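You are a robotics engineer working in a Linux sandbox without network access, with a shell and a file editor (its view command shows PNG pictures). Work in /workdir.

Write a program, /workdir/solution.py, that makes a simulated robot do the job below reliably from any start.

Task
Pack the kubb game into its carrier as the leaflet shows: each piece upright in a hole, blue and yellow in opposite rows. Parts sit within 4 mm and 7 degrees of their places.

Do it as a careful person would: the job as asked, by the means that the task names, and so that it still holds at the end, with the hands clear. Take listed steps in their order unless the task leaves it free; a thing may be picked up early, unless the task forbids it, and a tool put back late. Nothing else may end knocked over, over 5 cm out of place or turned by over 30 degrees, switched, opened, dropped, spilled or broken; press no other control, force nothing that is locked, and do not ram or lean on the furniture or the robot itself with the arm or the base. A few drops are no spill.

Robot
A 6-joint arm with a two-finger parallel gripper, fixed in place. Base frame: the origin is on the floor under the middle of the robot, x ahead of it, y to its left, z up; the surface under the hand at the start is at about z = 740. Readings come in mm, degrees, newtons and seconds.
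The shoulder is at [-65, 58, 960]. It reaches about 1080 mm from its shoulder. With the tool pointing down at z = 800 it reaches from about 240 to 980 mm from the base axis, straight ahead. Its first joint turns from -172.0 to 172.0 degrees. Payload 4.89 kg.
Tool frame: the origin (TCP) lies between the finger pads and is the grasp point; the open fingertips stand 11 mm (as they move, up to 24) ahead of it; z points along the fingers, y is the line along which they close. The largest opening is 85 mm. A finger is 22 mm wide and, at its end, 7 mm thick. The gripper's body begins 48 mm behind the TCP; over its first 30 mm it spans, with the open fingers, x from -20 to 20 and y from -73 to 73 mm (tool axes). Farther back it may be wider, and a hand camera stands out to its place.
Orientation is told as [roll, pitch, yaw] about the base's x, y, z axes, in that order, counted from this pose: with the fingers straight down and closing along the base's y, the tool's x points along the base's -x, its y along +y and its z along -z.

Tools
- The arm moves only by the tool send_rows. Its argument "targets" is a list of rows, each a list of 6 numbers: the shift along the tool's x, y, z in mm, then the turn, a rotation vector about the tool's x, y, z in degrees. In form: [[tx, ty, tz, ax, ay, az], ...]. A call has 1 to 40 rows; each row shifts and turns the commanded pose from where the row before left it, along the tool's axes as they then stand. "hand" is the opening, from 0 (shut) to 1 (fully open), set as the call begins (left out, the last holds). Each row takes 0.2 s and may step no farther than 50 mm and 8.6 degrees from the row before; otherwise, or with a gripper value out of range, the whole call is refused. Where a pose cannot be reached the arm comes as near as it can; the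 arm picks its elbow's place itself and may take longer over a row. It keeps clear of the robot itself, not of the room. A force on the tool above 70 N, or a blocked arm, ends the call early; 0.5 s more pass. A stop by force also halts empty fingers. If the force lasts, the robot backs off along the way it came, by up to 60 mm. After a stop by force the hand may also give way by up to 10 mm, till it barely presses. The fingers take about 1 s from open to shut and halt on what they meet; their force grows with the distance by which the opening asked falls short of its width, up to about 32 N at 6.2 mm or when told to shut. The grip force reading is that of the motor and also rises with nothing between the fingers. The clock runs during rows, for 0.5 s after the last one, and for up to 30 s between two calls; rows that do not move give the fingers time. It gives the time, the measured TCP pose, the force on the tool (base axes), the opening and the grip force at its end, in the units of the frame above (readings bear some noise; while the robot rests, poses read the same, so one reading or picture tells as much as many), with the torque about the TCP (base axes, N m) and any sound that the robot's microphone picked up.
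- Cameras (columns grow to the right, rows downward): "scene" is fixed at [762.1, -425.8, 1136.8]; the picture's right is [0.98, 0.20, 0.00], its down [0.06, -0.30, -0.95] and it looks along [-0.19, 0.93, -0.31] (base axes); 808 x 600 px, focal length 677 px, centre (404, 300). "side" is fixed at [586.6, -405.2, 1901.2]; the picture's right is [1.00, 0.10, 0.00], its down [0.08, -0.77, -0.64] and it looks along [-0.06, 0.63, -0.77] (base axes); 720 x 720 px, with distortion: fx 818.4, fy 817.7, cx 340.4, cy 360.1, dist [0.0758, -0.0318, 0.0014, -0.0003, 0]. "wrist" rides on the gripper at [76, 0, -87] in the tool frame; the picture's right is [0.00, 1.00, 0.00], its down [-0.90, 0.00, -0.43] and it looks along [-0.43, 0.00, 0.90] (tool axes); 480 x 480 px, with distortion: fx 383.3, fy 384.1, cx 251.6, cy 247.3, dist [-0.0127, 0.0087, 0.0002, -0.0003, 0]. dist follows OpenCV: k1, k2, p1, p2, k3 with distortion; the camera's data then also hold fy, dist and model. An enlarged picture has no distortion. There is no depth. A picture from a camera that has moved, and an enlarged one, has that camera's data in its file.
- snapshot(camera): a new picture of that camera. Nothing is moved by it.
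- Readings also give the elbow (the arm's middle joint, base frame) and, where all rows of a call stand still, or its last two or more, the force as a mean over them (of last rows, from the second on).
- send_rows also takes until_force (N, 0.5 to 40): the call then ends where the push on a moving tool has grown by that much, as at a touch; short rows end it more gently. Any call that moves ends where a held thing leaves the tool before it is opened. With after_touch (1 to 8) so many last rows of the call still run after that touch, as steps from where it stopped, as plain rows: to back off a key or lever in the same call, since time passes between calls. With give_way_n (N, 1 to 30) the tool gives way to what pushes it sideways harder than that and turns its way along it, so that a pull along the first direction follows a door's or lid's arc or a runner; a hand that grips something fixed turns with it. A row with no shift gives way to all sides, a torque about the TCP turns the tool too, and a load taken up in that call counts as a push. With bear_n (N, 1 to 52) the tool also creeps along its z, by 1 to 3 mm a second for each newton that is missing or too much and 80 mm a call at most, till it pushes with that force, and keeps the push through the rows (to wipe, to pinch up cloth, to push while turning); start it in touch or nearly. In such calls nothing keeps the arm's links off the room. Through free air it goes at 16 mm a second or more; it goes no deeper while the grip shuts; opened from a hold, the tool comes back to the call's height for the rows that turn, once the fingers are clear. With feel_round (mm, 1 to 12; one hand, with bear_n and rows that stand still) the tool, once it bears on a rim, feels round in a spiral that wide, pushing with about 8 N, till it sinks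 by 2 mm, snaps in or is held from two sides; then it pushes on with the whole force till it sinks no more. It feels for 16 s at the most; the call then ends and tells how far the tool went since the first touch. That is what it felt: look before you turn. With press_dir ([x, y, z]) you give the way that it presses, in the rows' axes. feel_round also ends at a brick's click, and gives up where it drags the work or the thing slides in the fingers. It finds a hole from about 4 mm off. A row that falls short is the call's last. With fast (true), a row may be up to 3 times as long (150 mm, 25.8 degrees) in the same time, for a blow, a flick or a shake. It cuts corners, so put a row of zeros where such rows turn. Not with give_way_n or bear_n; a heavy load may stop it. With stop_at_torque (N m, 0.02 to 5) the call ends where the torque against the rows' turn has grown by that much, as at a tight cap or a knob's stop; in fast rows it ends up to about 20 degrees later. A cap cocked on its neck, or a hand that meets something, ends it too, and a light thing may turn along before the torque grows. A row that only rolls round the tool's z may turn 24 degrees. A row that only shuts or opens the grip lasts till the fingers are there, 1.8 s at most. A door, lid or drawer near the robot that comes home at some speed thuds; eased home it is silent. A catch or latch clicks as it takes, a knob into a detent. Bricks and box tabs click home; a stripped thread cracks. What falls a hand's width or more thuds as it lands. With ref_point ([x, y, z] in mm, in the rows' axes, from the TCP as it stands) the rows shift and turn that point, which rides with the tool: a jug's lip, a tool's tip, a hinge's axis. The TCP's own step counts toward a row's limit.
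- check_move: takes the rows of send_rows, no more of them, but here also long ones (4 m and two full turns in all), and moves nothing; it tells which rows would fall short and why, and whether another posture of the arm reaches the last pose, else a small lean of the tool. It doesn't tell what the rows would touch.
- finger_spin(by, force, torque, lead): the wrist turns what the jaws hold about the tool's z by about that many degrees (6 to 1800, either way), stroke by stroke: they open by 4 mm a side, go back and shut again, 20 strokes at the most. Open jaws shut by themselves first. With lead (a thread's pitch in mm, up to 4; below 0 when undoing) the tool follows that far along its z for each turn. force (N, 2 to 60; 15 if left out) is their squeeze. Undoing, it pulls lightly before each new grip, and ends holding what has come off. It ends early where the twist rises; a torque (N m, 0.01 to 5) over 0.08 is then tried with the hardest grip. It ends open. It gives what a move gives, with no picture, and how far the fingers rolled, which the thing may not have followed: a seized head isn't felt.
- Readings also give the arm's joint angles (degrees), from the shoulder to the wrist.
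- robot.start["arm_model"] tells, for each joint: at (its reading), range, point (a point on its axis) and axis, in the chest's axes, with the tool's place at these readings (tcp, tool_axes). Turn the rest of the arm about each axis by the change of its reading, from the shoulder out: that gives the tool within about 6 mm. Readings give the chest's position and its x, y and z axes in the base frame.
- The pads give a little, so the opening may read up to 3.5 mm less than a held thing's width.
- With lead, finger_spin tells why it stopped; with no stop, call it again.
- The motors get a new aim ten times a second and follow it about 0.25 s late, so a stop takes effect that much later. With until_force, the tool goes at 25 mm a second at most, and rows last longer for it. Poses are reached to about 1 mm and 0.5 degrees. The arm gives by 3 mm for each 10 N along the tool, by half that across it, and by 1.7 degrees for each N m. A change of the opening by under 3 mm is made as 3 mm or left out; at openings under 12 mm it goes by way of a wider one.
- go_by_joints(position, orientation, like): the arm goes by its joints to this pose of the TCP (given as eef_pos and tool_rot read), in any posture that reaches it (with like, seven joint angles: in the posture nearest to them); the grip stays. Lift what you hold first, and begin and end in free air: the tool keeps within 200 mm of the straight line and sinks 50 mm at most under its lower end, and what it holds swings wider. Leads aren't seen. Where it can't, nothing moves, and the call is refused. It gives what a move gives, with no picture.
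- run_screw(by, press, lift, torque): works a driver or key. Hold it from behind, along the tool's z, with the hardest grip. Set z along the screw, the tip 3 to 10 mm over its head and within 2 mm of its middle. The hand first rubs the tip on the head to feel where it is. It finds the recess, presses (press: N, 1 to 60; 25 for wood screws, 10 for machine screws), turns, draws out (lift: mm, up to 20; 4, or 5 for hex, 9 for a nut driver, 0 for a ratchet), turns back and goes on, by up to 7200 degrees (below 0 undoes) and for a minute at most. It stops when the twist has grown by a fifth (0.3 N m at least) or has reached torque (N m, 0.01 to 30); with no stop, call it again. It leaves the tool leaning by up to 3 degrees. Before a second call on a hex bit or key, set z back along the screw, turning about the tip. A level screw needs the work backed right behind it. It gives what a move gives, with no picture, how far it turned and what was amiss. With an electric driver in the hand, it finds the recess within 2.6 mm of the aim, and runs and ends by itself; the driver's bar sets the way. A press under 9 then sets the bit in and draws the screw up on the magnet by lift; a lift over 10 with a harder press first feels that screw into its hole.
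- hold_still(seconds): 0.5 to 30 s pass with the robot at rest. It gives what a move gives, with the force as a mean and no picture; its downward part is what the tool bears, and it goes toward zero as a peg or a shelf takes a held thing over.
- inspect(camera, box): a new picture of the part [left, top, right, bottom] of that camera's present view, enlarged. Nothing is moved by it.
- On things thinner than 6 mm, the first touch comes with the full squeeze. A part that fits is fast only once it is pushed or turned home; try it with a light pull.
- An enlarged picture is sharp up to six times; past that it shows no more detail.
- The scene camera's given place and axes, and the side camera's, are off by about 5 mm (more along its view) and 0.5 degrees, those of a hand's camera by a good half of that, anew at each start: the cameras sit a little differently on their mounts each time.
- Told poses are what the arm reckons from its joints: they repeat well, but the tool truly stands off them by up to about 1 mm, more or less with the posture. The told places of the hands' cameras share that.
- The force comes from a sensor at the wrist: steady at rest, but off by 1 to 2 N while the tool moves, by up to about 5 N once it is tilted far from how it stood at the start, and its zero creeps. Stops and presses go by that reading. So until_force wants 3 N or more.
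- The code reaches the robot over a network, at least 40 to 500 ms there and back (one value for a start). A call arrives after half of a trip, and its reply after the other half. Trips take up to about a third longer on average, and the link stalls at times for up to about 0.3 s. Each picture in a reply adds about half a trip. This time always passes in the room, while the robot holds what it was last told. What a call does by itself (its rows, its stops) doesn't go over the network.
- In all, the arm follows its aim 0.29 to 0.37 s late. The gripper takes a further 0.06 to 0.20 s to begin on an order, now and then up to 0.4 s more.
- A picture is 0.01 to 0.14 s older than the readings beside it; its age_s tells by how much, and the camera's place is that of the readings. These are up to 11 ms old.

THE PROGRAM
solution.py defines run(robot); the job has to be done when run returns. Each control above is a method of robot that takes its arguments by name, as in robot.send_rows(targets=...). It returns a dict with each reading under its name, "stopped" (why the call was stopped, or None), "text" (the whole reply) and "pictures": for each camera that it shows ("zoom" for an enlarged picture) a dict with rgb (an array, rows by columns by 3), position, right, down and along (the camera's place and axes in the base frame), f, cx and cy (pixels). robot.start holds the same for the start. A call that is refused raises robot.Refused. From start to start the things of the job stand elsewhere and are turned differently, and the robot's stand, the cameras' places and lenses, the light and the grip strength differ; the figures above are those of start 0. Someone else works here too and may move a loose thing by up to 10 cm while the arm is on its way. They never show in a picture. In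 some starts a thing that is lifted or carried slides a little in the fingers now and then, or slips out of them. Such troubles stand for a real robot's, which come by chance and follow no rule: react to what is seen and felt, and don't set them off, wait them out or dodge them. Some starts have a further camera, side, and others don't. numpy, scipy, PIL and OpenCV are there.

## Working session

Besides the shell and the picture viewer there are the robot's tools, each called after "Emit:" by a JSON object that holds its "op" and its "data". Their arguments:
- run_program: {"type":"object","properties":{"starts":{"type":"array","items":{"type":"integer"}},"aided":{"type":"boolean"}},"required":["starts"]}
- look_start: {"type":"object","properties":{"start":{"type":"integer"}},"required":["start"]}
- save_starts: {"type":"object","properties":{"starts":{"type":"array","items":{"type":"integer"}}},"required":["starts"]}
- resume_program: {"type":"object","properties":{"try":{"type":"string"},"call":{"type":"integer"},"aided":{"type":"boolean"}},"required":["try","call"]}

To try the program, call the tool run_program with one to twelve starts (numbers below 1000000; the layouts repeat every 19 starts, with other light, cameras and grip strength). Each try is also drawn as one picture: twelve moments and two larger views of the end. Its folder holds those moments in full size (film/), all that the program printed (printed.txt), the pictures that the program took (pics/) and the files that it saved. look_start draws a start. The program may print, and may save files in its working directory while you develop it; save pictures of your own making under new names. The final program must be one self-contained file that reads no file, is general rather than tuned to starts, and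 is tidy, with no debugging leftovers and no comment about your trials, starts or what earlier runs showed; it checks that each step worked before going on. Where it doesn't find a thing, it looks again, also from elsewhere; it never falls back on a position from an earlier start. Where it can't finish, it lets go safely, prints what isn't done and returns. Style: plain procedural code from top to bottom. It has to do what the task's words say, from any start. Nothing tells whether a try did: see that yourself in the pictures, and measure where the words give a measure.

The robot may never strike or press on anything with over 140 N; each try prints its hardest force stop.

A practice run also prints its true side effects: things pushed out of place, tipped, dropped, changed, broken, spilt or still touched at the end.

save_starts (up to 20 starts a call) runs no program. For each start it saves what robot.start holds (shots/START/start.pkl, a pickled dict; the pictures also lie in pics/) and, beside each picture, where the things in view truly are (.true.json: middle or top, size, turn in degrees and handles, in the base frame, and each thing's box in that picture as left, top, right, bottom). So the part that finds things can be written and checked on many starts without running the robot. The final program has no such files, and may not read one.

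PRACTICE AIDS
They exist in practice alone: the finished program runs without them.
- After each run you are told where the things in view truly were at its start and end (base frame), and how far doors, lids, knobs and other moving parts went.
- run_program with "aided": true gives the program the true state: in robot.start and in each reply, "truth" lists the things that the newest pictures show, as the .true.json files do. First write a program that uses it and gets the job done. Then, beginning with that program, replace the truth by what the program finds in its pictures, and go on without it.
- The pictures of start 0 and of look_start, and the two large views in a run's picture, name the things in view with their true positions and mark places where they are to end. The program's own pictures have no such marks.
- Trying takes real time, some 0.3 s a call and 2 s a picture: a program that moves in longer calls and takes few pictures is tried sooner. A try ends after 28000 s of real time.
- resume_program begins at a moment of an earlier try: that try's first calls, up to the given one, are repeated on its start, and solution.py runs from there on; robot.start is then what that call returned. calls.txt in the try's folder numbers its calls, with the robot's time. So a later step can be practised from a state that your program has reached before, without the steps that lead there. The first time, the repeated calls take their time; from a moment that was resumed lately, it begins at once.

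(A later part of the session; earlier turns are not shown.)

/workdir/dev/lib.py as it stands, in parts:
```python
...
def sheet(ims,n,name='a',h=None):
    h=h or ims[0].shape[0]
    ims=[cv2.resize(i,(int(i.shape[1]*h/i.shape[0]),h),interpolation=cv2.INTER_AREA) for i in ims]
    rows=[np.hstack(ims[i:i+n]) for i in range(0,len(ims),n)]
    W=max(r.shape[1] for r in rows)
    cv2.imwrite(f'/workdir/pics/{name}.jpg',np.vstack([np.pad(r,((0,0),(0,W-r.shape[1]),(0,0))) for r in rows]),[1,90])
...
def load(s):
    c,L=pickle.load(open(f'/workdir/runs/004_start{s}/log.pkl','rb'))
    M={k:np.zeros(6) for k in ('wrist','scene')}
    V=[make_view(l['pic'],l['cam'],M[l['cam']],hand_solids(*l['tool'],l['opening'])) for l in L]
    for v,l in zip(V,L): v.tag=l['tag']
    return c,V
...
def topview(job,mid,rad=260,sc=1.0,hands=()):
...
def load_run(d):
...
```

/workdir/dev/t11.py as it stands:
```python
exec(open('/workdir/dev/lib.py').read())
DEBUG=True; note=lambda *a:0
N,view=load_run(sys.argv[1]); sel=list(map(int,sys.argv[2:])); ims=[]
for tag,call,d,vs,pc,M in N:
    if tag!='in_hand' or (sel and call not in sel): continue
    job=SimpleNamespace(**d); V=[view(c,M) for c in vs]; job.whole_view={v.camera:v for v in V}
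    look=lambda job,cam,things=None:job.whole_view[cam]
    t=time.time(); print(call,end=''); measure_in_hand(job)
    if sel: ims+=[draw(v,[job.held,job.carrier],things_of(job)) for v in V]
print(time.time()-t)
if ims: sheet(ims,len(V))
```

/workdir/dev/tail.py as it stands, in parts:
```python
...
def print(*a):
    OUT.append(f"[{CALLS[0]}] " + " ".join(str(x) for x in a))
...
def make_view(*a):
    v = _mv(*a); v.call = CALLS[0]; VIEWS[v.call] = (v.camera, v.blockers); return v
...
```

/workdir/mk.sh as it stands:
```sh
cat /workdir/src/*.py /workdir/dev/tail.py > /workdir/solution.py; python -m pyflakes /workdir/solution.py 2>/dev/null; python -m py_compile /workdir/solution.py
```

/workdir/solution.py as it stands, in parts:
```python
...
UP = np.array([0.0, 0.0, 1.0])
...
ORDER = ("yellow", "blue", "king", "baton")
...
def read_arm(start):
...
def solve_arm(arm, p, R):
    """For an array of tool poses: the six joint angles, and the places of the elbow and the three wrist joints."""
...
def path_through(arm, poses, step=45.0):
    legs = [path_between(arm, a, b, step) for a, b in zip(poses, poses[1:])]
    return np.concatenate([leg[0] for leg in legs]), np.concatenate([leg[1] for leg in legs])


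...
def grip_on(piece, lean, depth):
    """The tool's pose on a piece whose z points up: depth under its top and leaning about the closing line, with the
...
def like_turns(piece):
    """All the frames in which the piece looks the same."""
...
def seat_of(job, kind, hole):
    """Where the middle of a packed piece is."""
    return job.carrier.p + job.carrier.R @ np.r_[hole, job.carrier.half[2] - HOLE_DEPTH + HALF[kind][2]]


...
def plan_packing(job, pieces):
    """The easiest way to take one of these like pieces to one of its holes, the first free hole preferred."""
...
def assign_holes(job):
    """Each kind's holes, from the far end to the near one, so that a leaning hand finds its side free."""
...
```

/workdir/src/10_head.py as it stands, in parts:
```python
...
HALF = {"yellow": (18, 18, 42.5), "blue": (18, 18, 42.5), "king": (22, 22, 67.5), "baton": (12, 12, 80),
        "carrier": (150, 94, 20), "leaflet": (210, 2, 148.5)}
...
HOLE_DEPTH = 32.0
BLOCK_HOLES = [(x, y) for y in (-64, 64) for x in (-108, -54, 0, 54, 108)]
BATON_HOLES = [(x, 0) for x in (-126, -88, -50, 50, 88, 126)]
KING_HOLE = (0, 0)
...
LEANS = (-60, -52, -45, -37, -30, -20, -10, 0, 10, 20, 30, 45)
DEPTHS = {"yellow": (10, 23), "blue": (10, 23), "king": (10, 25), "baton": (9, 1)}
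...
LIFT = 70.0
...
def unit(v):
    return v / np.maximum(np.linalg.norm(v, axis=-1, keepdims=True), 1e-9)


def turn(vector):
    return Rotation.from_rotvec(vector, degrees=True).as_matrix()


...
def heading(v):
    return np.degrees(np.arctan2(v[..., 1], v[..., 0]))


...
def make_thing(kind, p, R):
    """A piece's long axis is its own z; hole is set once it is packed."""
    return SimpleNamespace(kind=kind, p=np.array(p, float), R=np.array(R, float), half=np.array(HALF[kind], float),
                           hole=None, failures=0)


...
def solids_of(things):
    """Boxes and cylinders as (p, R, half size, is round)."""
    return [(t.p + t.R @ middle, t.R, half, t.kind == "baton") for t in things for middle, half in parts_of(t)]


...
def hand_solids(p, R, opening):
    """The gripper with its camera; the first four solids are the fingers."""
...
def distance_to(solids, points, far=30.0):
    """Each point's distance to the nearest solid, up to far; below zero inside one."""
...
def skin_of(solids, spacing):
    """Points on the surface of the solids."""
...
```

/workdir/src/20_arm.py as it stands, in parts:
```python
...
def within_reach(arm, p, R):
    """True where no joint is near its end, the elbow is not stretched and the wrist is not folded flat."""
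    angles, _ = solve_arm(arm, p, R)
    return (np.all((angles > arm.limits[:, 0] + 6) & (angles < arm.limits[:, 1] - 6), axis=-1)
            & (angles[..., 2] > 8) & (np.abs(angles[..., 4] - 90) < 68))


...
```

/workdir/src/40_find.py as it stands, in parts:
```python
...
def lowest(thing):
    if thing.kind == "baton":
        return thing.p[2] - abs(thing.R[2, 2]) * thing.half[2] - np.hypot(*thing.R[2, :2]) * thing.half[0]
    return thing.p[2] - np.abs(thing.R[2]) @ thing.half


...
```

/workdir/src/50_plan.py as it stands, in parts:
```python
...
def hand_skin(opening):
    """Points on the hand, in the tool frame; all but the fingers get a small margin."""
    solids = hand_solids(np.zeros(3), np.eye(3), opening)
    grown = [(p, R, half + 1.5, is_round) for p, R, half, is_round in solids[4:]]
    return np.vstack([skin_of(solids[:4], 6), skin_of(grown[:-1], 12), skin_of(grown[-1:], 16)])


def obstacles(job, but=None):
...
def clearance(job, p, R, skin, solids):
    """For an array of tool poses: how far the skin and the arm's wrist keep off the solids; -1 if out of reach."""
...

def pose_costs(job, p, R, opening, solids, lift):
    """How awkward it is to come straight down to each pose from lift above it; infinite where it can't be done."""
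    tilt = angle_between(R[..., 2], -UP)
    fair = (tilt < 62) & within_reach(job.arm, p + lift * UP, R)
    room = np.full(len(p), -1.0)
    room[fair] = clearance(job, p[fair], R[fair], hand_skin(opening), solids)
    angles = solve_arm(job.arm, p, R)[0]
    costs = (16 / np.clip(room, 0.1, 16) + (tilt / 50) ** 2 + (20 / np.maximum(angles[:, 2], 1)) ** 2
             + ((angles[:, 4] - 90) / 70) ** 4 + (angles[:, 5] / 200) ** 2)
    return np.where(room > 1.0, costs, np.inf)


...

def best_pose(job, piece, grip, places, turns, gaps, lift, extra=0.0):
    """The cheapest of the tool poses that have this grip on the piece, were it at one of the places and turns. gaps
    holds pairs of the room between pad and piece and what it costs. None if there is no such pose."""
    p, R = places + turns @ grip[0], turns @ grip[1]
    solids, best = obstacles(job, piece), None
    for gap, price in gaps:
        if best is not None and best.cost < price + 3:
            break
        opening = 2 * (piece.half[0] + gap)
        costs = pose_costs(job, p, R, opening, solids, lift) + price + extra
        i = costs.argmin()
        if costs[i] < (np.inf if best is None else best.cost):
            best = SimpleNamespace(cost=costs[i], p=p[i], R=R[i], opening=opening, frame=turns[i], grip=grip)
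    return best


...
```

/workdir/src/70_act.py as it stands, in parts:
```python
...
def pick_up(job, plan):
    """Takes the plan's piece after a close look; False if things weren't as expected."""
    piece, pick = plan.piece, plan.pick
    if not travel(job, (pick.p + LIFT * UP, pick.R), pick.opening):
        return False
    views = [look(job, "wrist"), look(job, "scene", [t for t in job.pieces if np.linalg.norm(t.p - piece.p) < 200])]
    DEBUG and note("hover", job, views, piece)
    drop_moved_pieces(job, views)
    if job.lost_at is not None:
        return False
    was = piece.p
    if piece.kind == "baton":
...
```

View /workdir/runs/007_start2/film.png

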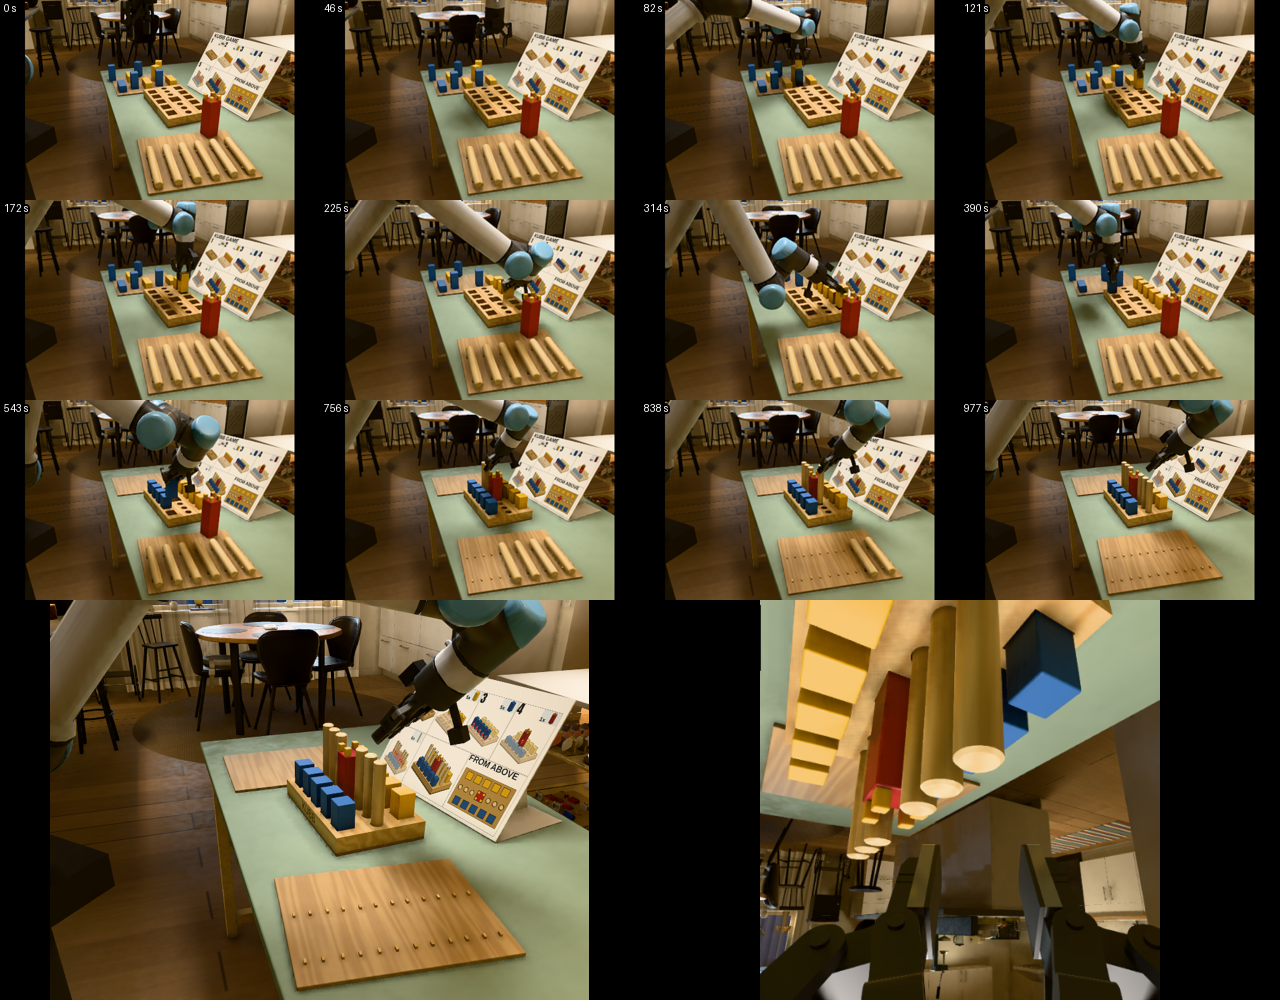

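```bash
cd /workdir && cp -r src /tmp/src_v1; cat > ev.sh <<'EOF'
# unusual events in the logs of a run
for d in /workdir/runs/$1_start*; do echo "== ${d##*/}"; python - $d <<'PY'
import re,sys
last=''
for l in open(sys.argv[1]+'/log.txt'):
    l=re.sub(r' +',' ',l.rstrip()).replace('-0. ','0 ').replace(' 0. ',' 0 ')
    n=[float(x) for x in re.findall(r'-?\d+\.?\d*',l)][1:]
    w=l.split()[1] if len(l.split())>1 else ''
    if w in('yellow','blue','king','baton'):
        last=l
        if 'None' in l: print(l); last=''
        continue
    if w=='cand' or (w=='bottom' and n[0]<-30.5) or (w=='try' and 'entered' in l) or (w=='survey' and not any(n[:4])): continue
    if w=='close' and n[0]>.7 and max(map(abs,n[1:]))<3: continue
    if w=='in' and max(map(abs,n[:9]))<2 and min([a for a,b in zip(n[9::2],n[10::2]) if b>20]+[1])>.7: continue
    if w=='carrier' and 'again' not in l and n[0]>.75: continue
    if last: print(last); last=''
    print('  ',l[:170])
PY
done
EOF
sh ev.sh 007 | grep -v -e 'try ' | cut -c1-140
```

```text
== 007_start1
[31] yellow [361. 828. 790.] (108, -64) (-10, 10) 1 1 60.5
[139] yellow [456. 748. 766.] (-54, -64) (-60, 10) 2 3 259.3
   [145] PICK FAILED None 50.1
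   [152] search [0, 0, 0, 0]
[200] blue [160. 652. 790.] (108, 64) (0, 10) 1 1 371.9
   [212] in hand [-0.6 0.2 -2. ] [ 0 -0.3 0 ] carrier [ 0.1 -0.1 -0.3] [(0.98, 66.7), (0.95, 64.3), (0.99, 59.6)]
[353] king [672. 325. 807.] (0, 0) (0, 10) 1 1 620.2
[411] baton [748. 121. 759.] (126, 0) (-52, 9) 3 2 708.0
   [423] in hand [ 2.8 -0.2 -0.1] [-0.1 -3. 0 ] carrier [ 0 0 0.2] [(1.0, 55.0), (0.91, 70.2), (1.0, 54.0)]
[470] baton [787. 154. 759.] (88, 0) (-45, 9) 3 3 799.9
   [486] in hand [ 0.3 -0.1 -2.1] [-0.1 0.1 0 ] carrier [ 0.1 0 0 ] [(0.98, 59.0), (0.97, 29.0), (0.88, 50.6)]
[516] baton [827. 188. 760.] (-50, 0) (-52, 9) 3 3 888.7
[573] baton [867. 222. 759.] (-88, 0) (-52, 9) 3 3 979.1
   [585] in hand [ 2. 0 -1.] [ 0 -1.9 0 ] carrier [ 0.1 -0.3 0.1] [(1.0, 55.0), (0.88, 65.9), (0.96, 63.2)]
== 007_start2
[31] yellow [169. 868. 790.] (108, -64) (-10, 10) 1 1 55.1
[161] blue [ 75. 800. 790.] None 0 1 3 269.1
[196] blue [152. 639. 790.] (108, 64) (0, 10) 1 1 328.7
   [252] in hand [ 0.4 -0.2 -4.6] [ 0 -0.1 -0.1] carrier [-0.2 0.3 0.1] [(0.99, 66.7), (0.93, 69.3), (0.93, 63.3)]
[355] king [612. 397. 815.] (0, 0) (0, 10) 1 1 562.1
   [358] doubt baton [565. 183. 751.] 0.29 83.0 0.87 [0.7 1.6 7.9]
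[411] baton [566. 184. 759.] (126, 0) (-45, 9) 3 2 636.9
   [423] in hand [ 2.7 0.1 -1.1] [-0.1 -2.1 0 ] carrier [ 0.1 -0.2 0.1] [(0.99, 65.1), (0.98, 71.5), (0.98, 55.0)]
[470] baton [524. 150. 752.] (88, 0) (-37, 9) 3 3 718.9
   [473] doubt baton [524. 150. 752.] 0.27 82.7 0.8 [1.1 2.4 7.8]
[493] baton [607. 216. 759.] (50, 0) (-30, 1) 4 5 760.8
   [496] close 0.67 [ 0.4 -0.1 0.1]
[518] baton [648. 248. 760.] (-50, 0) (-45, 9) 3 4 807.3
   [530] in hand [1.9 0.2 0.1] [-0.1 -2.2 0 ] carrier [ 0 -0.2 0 ] [(1.0, 66.1), (1.0, 61.0), (0.97, 78.0)]
== 007_start4
[31] yellow [183. 786. 791.] (108, -64) (0, 10) 1 1 50.6
[162] blue [354. 626. 791.] None 0 1 3 240.7
[199] blue [218. 568. 791.] (108, 64) (0, 10) 1 1 296.4
[354] king [697. 365. 816.] (0, 0) (0, 10) 1 1 500.6
[412] baton [599. 79. 760.] (126, 0) (-45, 9) 3 2 570.3
[513] baton [707. 192. 760.] (-50, 0) (-45, 9) 3 4 716.3
   [529] in hand [ 0.3 -0.1 2. ] [ 0 0 -0.] carrier [ 0.1 0.1 -0.1] [(0.97, 59.0), (0.96, 55.0), (0.92, 58.0)]
[569] baton [743. 229. 760.] (-88, 0) (-45, 9) 3 3 789.8
   [585] in hand [0.4 0.2 2.1] [-0.1 0.1 0 ] carrier [-0.2 0 0 ] [(0.99, 59.0), (0.95, 59.0), (0.91, 61.0)]
```

```bash
cd /workdir
cat > dev/t12.py <<'EOF'
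exec(open('/workdir/dev/lib.py').read())
def mk(s):
    K=pickle.load(open(f'/workdir/dev/world{s}.pkl','rb')); st=pickle.load(open(f'/workdir/shots/{s}/start.pkl','rb'))
    job=SimpleNamespace(rng=np.random.default_rng(0),arm=read_arm(st),carrier=K[0],leaflet=K[1],pieces=K[2:],table_z=K[0].p[2]-20,whole_view={'scene':make_view(st['pictures']['scene'],'scene',np.zeros(6),[])}); job.holes=assign_holes(job); return job
job=mk(8); pc=max((p for p in job.pieces if p.kind=='baton'),key=lambda p:np.hypot(*(p.p[:2]-[60,0])))
print([p.p for p in job.pieces if p.kind=='baton'],pc.R[:,2])
for lean in (-60,-52,-45):
    g=grip_on(pc,lean,1);F=like_turns(pc);p,R=pc.p+F@g[0],F@g[1];print(solve_arm(job.arm,p,R)[0][R[:,2,2]<0])
job=mk(5)
for k in ORDER:
    for p,h in zip([p for p in job.pieces if p.kind==k],job.holes[k][:2 if k=='baton' else 9]): p.hole=h;p.p=seat_of(job,k,h);p.R=job.carrier.R
pl=plan_packing(job,[p for p in job.pieces if p.hole is None])
p,R=path_through(job.arm,[(pl.pick.p+300*UP,pl.pick.R),(pl.place.p+170*UP,pl.place.R)])
print(solve_arm(job.arm,p,R)[0][::2].round())
EOF
python dev/t12.py
```

```text
[array([733.99, 169.15, 760.13]), array([777.95, 197.13, 760.12]), array([822.07, 224.93, 760.13]), array([909.46, 281.21, 760.14]), array([865.8 , 253.25, 760.14]), array([958.91, 312.28, 760.14])] [ 0.54 -0.84 -0.  ]
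[[   0.57   86.48    0.     69.38   64.97   53.97]
 [  22.96   86.2     5.44   97.26  119.52 -101.29]]
[[  -0.76   87.11    0.     63.77   59.12   49.94]
 [  24.69   87.19    6.4    99.86  127.56 -100.21]]
[[ -1.78  87.81   0.    58.25  54.38  45.75]
 [ 26.06  89.91   3.83 100.4  134.61 -99.44]]
[[  3.  68.   0.  25.  49.  27.]
 [  6.  47.  39.  56.  48.  25.]
 [ 10.  38.  55.  77.  49.  24.]
 [ 14.  32.  66.  95.  52.  23.]
 [ 20.  28.  73. 109.  58.  21.]
 [ 26.  25.  78. 121.  66.  18.]
 [ 33.  25.  79. 129.  76.  13.]
 [ 40.  26.  78. 133.  87.   7.]]
```

```bash
cd /workdir && python - <<'EOF'
s=open('src/50_plan.py').read()
a=s.index('def best_pose')
s=s[:a]+'''def best_pose(job, piece, grip, places, turns, gaps, extra):
    """The cheapest of the tool poses that have this grip on the piece, were it at one of the places and turns, or
    None. gaps are the spaces to try between the open pads and the piece."""
    p, R = places + turns @ grip[0], turns @ grip[1]
    solids, best = obstacles(job, piece), None
    for rank, gap in enumerate(gaps):
        if best is not None and best.cost < 3 + 2.5 * rank:
            break
        opening = 2 * (piece.half[0] + gap)
        costs = pose_costs(job, p, R, opening, solids) + 2.5 * rank + extra
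        i = costs.argmin()
        if costs[i] < (np.inf if best is None else best.cost):
            best = SimpleNamespace(cost=costs[i], p=p[i], R=R[i], opening=opening, frame=turns[i], grip=grip,
                                   piece=piece, hole=None)
    return best


def cheapest(choices):
    return min((choice for choice in choices if choice is not None), key=lambda choice: choice.cost, default=None)


def plan_pick(job, piece, grip):
    """The best way to get this grip on the piece; ways that have failed cost more."""
    turns = like_turns(piece)
    p, R = piece.p + turns @ grip[0], turns @ grip[1]
    failed = sum((np.linalg.norm(p - pick.p, axis=1) < 12) & (np.sum(R * pick.R, axis=(1, 2)) > 2.9)
                 for pick in job.failed_picks)
    return best_pose(job, piece, grip, piece.p, turns, (7.0, 3.0), 3.0 * failed)


def seat_of(job, kind, hole):
    """Where the middle of a packed piece is."""
    return job.carrier.p + job.carrier.R @ np.r_[hole, job.carrier.half[2] - HOLE_DEPTH + HALF[kind][2]]


def assign_holes(job):
    """Each kind's holes, from the far end to the near one, so that a leaning hand finds its side free."""
    away = np.copysign(1, (job.carrier.p - job.arm.shoulder) @ job.carrier.R)
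    holes = {"yellow": [hole for hole in BLOCK_HOLES if hole[1] * away[1] > 0], "king": [KING_HOLE],
             "blue": [hole for hole in BLOCK_HOLES if hole[1] * away[1] < 0], "baton": BATON_HOLES}
    return {kind: sorted(row, key=lambda hole: -hole[0] * away[0]) for kind, row in holes.items()}


def free_holes(job, kind):
    taken = [piece.hole for piece in job.pieces]
    return [hole for hole in job.holes[kind] if hole not in taken]


def plan_place(job, piece, grip):
    """The best way to put the piece, so gripped, into a hole, the first free one preferred. A piece can only slide
    across the closing line, so the scene camera should look along that line."""
    turns = job.carrier.R @ turn(np.outer(np.arange(0, 360, 15 if piece.kind == "baton" else 90), UP))
    sight = unit((job.carrier.p - job.whole_view["scene"].p) * [1, 1, 0])
    blind = (turns[:, :, 0] @ sight) ** 4 * (1.5 if piece.kind == "baton" else 0.3)
    others = solids_of(t for t in job.pieces if t is not piece)
    best = None
    for rank, hole in enumerate(free_holes(job, piece.kind)):
        if best is not None and best.cost < 10 * rank + 2:
            break
        seat = seat_of(job, piece.kind, hole)
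        shaft = (seat + 60 * UP, job.carrier.R, piece.half + 60 * UP, piece.kind == "baton")
        place = best_pose(job, piece, grip, seat, turns, (4.0, 2.0), blind + 10 * rank)
        if place is not None and distance_to(others, skin_of([shaft], 10)).min() > 2:
            place.hole, place.spin = hole, job.carrier.R.T @ place.frame
            best = cheapest([best, place])
    return best


def plan_packing(job, pieces):
    """The easiest way to take one of these like pieces to a hole, or None."""
    plans, depths = [], DEPTHS[pieces[0].kind]
    for lean, depth in itertools.product(LEANS, depths):
        pick = cheapest(plan_pick(job, piece, grip_on(piece, lean, depth)) for piece in pieces)
        place = pick and plan_place(job, pick.piece, pick.grip)
        if place is not None:
            cost = pick.cost + place.cost + max(lean, 0) / 8 + depths.index(depth)
            plans.append(SimpleNamespace(cost=cost, pick=pick, place=place))
    return cheapest(plans)


def plan_rest(job, piece, grip, keep_clear=()):
    """A free place on the blocks' board for a piece in this grip, from which it can then be taken to be packed."""
    if len(job.board_spots) < 2:
        return None
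    stands = piece.kind != "baton" and grip[1][2, 2] < -0.7
    solids = obstacles(job, piece)
    spots = job.rng.dirichlet(np.full(len(job.board_spots), 0.12), 1000) @ job.board_spots
    spots += piece.half[2 if stands else 0] * UP
    turns = turn(np.outer(job.rng.uniform(0, 360, len(spots)), UP))
    turns = turns @ turn([0, 0 if stands else np.copysign(90, grip[1][0, 2]), 0])
    skin = spots[:, None] + (skin_of(solids_of([piece]), 10) - piece.p) @ piece.R @ turns.transpose(0, 2, 1)
    room = distance_to(solids + list(keep_clear), skin).min(axis=1)
    some = [i for i in np.argsort(-room)[:250] if room[i] > 8]
    if not some:
        return None
    spots, turns = spots[some], turns[some]
    next_grips = [grip_on(piece, lean, DEPTHS[piece.kind][0]) for lean in ((0, -20) if stands else (-45, -52))]
    next_costs = np.min([pose_costs(job, spots + frames @ p, frames @ R, 2 * piece.half[0] + 14, solids)
                         for p, R in next_grips for frames in (turns, turns @ turn(180 * UP))], axis=0)
    return best_pose(job, piece, grip, spots, turns, (5.0,), next_costs + 30 / room[some])


def plan_setting_aside(job, piece, price, keep_clear=()):
    """A plan to move the piece to a better place on the board, or None."""
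    grips = [grip_on(piece, lean, DEPTHS[piece.kind][0]) for lean in LEANS]
    if abs(piece.R[2, 2]) < 0.9:
        grips += [grip_on(piece, lean, share * piece.half[2])
                  for lean in (-90, -75, -105, -60, -120, -135) for share in (1.0, 0.6, 1.4, 0.2, 1.8)]
    picks = [pick for pick in (plan_pick(job, piece, grip) for grip in grips) if pick is not None]
    for pick in sorted(picks, key=lambda pick: pick.cost + abs(pick.grip[0][2]) / 60)[:3]:
        place = plan_rest(job, piece, pick.grip, keep_clear)
        if place is not None:
            return SimpleNamespace(cost=pick.cost + place.cost + price, pick=pick, place=place)
    return None


def plans_for_neighbours(job, piece):
    """Plans to set aside a loose piece that, alone or with a second one, keeps the hand from this piece."""
    near = [t for t in job.pieces if t is not piece and t.hole is None and np.linalg.norm(t.p - piece.p) < 160]
    plans = []
    for count in (1, 2):
        for gone in itertools.permutations(near, count):
            cleared = SimpleNamespace(**vars(job))
            cleared.pieces = [t for t in job.pieces if not any(t is other for other in gone)]
            pick = cheapest(plan_pick(cleared, piece, grip_on(piece, lean, DEPTHS[piece.kind][0]))
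                            for lean in (-52, -25, 0))
            if pick is None or pick.cost > 7:
                continue
            hand = hand_solids(pick.p, pick.R, pick.opening)
            if all(distance_to(hand, skin_of(solids_of([t]), 8)).min() < 8 for t in gone):
                plans.append(plan_setting_aside(job, gone[0], 3 + 3 * count + pick.cost, hand))
        if any(plans):
            break
    return plans


def plan_step(job, pieces):
    """The next move for these like pieces: to pack one or, where that is tight, first to move it or a neighbour."""
    plans = [plan_packing(job, pieces)]
    if plans[0] is None or plans[0].pick.cost > 8:
        for piece in pieces:
            if plan_place(job, piece, grip_on(piece, -45, DEPTHS[piece.kind][1])) is not None:
                plans += [plan_setting_aside(job, piece, 8)] + plans_for_neighbours(job, piece)
    return cheapest(plans)


def plan_route(job, start, goal, skin, solids):
    """Poses that lead up, across and down to the goal, as low as keeps well clear; else the clearest, or None."""
    ends = clearance(job, np.array([start[0], goal[0]]), np.array([start[1], goal[1]]), skin, solids)
    inward = [unit((job.arm.shoulder - p) * [1, 1, 0]) for p, _ in (start, goal)]
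    best = (min(2.0, ends.min() - 1), None)
    for rise, *pulls in sorted(itertools.product(range(0, 361, 30), (0, 80, 200), (0, 80, 200)), key=sum):
        level = min(start[0][2], goal[0][2]) + rise
        tops = [(np.r_[p[:2], max(p[2], level)] + pull * way, R) for (p, R), pull, way in zip((start, goal), pulls, inward)]
        p, R = path_through(job.arm, [start] + tops + [goal])
        if not within_reach(job.arm, p[1:], R[1:]).all():
            continue
        legs = [start if pulls[0] else tops[0]] + tops + [goal if pulls[1] else tops[1]]
        room = clearance(job, *path_through(job.arm, legs, 20), skin, solids).min()
        if room > best[0]:
            best = (room, tops + [goal])
        if room > 24:
            break
    return best[1]


'''
s=s.replace('''def pose_costs(job, p, R, opening, solids, lift):
    """How awkward it is to come straight down to each pose from lift above it; infinite where it can't be done."""''','''def pose_costs(job, p, R, opening, solids):
    """How awkward it is to come straight down to each pose; infinite where it can't be done."""''').replace("p + lift * UP","p + LIFT * UP")
open('src/50_plan.py','w').write(s)
s=open('src/20_arm.py').read()
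s=s.replace("arm.limits[:, 0] + 6) & (angles < arm.limits[:, 1] - 6)","arm.limits[:, 0] + 4) & (angles < arm.limits[:, 1] - 4)").replace("(angles[..., 2] > 8) & ","").replace("near its end, the elbow is not stretched and","near its end and")
open('src/20_arm.py','w').write(s)
s=open('src/10_head.py').read()
s=s.replace(""",
                           hole=None, failures=0)""",""",
                           hole=None)""")
open('src/10_head.py','w').write(s)
EOF
cat > dev/t9.py <<'EOF'
exec(open('/workdir/dev/lib.py').read())
IM=[]
for s in sys.argv[1:]:
    if s.isdigit():
        K=pickle.load(open(f'/workdir/dev/world{s}.pkl','rb')); st=pickle.load(open(f'/workdir/shots/{s}/start.pkl','rb'))
        job=SimpleNamespace(rng=np.random.default_rng(0),arm=read_arm(st),carrier=K[0],leaflet=K[1],pieces=K[2:],table_z=K[0].p[2]-20)
        B=np.array([p.p for p in job.pieces if p.kind in ('yellow','blue') and abs(lowest(p)-job.table_z-8)<2]);B[:,2]=job.table_z+8;job.board_spots=B+5*unit(B.mean(0)-B);job.holes=assign_holes(job)
    else:
        job=SimpleNamespace(**load_run(s)[0][0][2]); st=pickle.load(open(f'/workdir/shots/{int(s.split("start")[1])%19}/start.pkl','rb'))
    job.failed_picks=[]; job.whole_view={'scene':make_view(st['pictures']['scene'],'scene',np.zeros(6),[])}
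    t0=time.time(); out=[]
    for kind in ORDER:
        while len(out)<30:
            P=[p for p in job.pieces if p.kind==kind and p.hole is None]
            if not P: break
            pl=plan_step(job,P)
            if pl is None:
                out.append(kind+'-NONE'); IM.append(topview(job,P[0].p)); pc=P[0]; h=free_holes(job,kind)[0]
            else:
                pc,h=pl.pick.piece,pl.place.hole
                sk=np.vstack([hand_skin(2*pc.half[0]),(skin_of(solids_of([pc]),12)-pl.pick.p)@pl.pick.R])
                r=plan_route(job,(pl.pick.p+LIFT*UP,pl.pick.R),(pl.place.p+(2*pc.half[2]+30)*UP,pl.place.R),sk,obstacles(job,pc))
                c=f"{pl.pick.cost:.0f}/{pl.place.cost:.0f}"+('!R' if r is None else '')
                if h is None:
                    pc.R=pl.place.frame; pc.p=pl.place.p-pc.R@pl.place.grip[0]; out.append(f'ASIDE-{pc.kind}'+c); continue
                c+='*' if h!=free_holes(job,kind)[0] else ''
                out.append(kind[:2]+c if max(pl.pick.cost,pl.place.cost)>5.5 or r is None else '.')
            pc.hole=h; pc.p=seat_of(job,kind,h); pc.R=job.carrier.R
    print(s,'yaw',round((heading(job.carrier.R[:,0])-heading(job.carrier.p-job.arm.shoulder))%180),round(time.time()-t0),'s',' '.join(out),flush=True)
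IM and sheet(IM,3)
EOF
export OMP_NUM_THREADS=1 OPENBLAS_NUM_THREADS=1; (python dev/t9.py 0 1 3 5 7 8 007_start2 > /tmp/a.txt 2>&1 &  python dev/t9.py 10 11 12 13 14 17 007_start4 > /tmp/b.txt 2>&1; wait); cat /tmp/a.txt /tmp/b.txt
```

```text
0 yaw 7 4 s . . . . . . . . . . . . . . . . .
1 yaw 14 4 s . . . . . . . . . . . . . ba4/6 . . .
3 yaw 156 5 s . . . . ASIDE-blue1/3 . . . . . . . . . . . . .
5 yaw 166 5 s . . . ye7/2 ASIDE-blue1/3 . . . . . . . . . . . . .
7 yaw 86 5 s . . . ye4/7 ye3/12 . . . . . . . . . . . .
8 yaw 2 5 s . . . ASIDE-blue2/4 . . . . . . . . . . . . . baton-NONE
007_start2 yaw 81 5 s . . . . yellow-NONE . . . . . . . . . . . .
10 yaw 85 5 s . . . . yellow-NONE . . . . . . . . ba3/6 . . .
11 yaw 161 7 s . . . ASIDE-blue1/3 . ASIDE-blue1/3 . . . . . . . . . . . . .
12 yaw 75 5 s . . . . ASIDE-blue1/4 ye6/2 . . . . . . . . . . . .
13 yaw 74 5 s . . . ASIDE-blue1/4 . ASIDE-yellow2/5 . . . . . . . . . . . . .
14 yaw 18 5 s . . . . ASIDE-blue1/3 . . . . . . . . . ba2/6 . . .
17 yaw 174 5 s . . . . ASIDE-blue1/3 . . . . . . . . . . . . .
007_start4 yaw 80 4 s . . . . yellow-NONE . . . . . . . . . . . .
```

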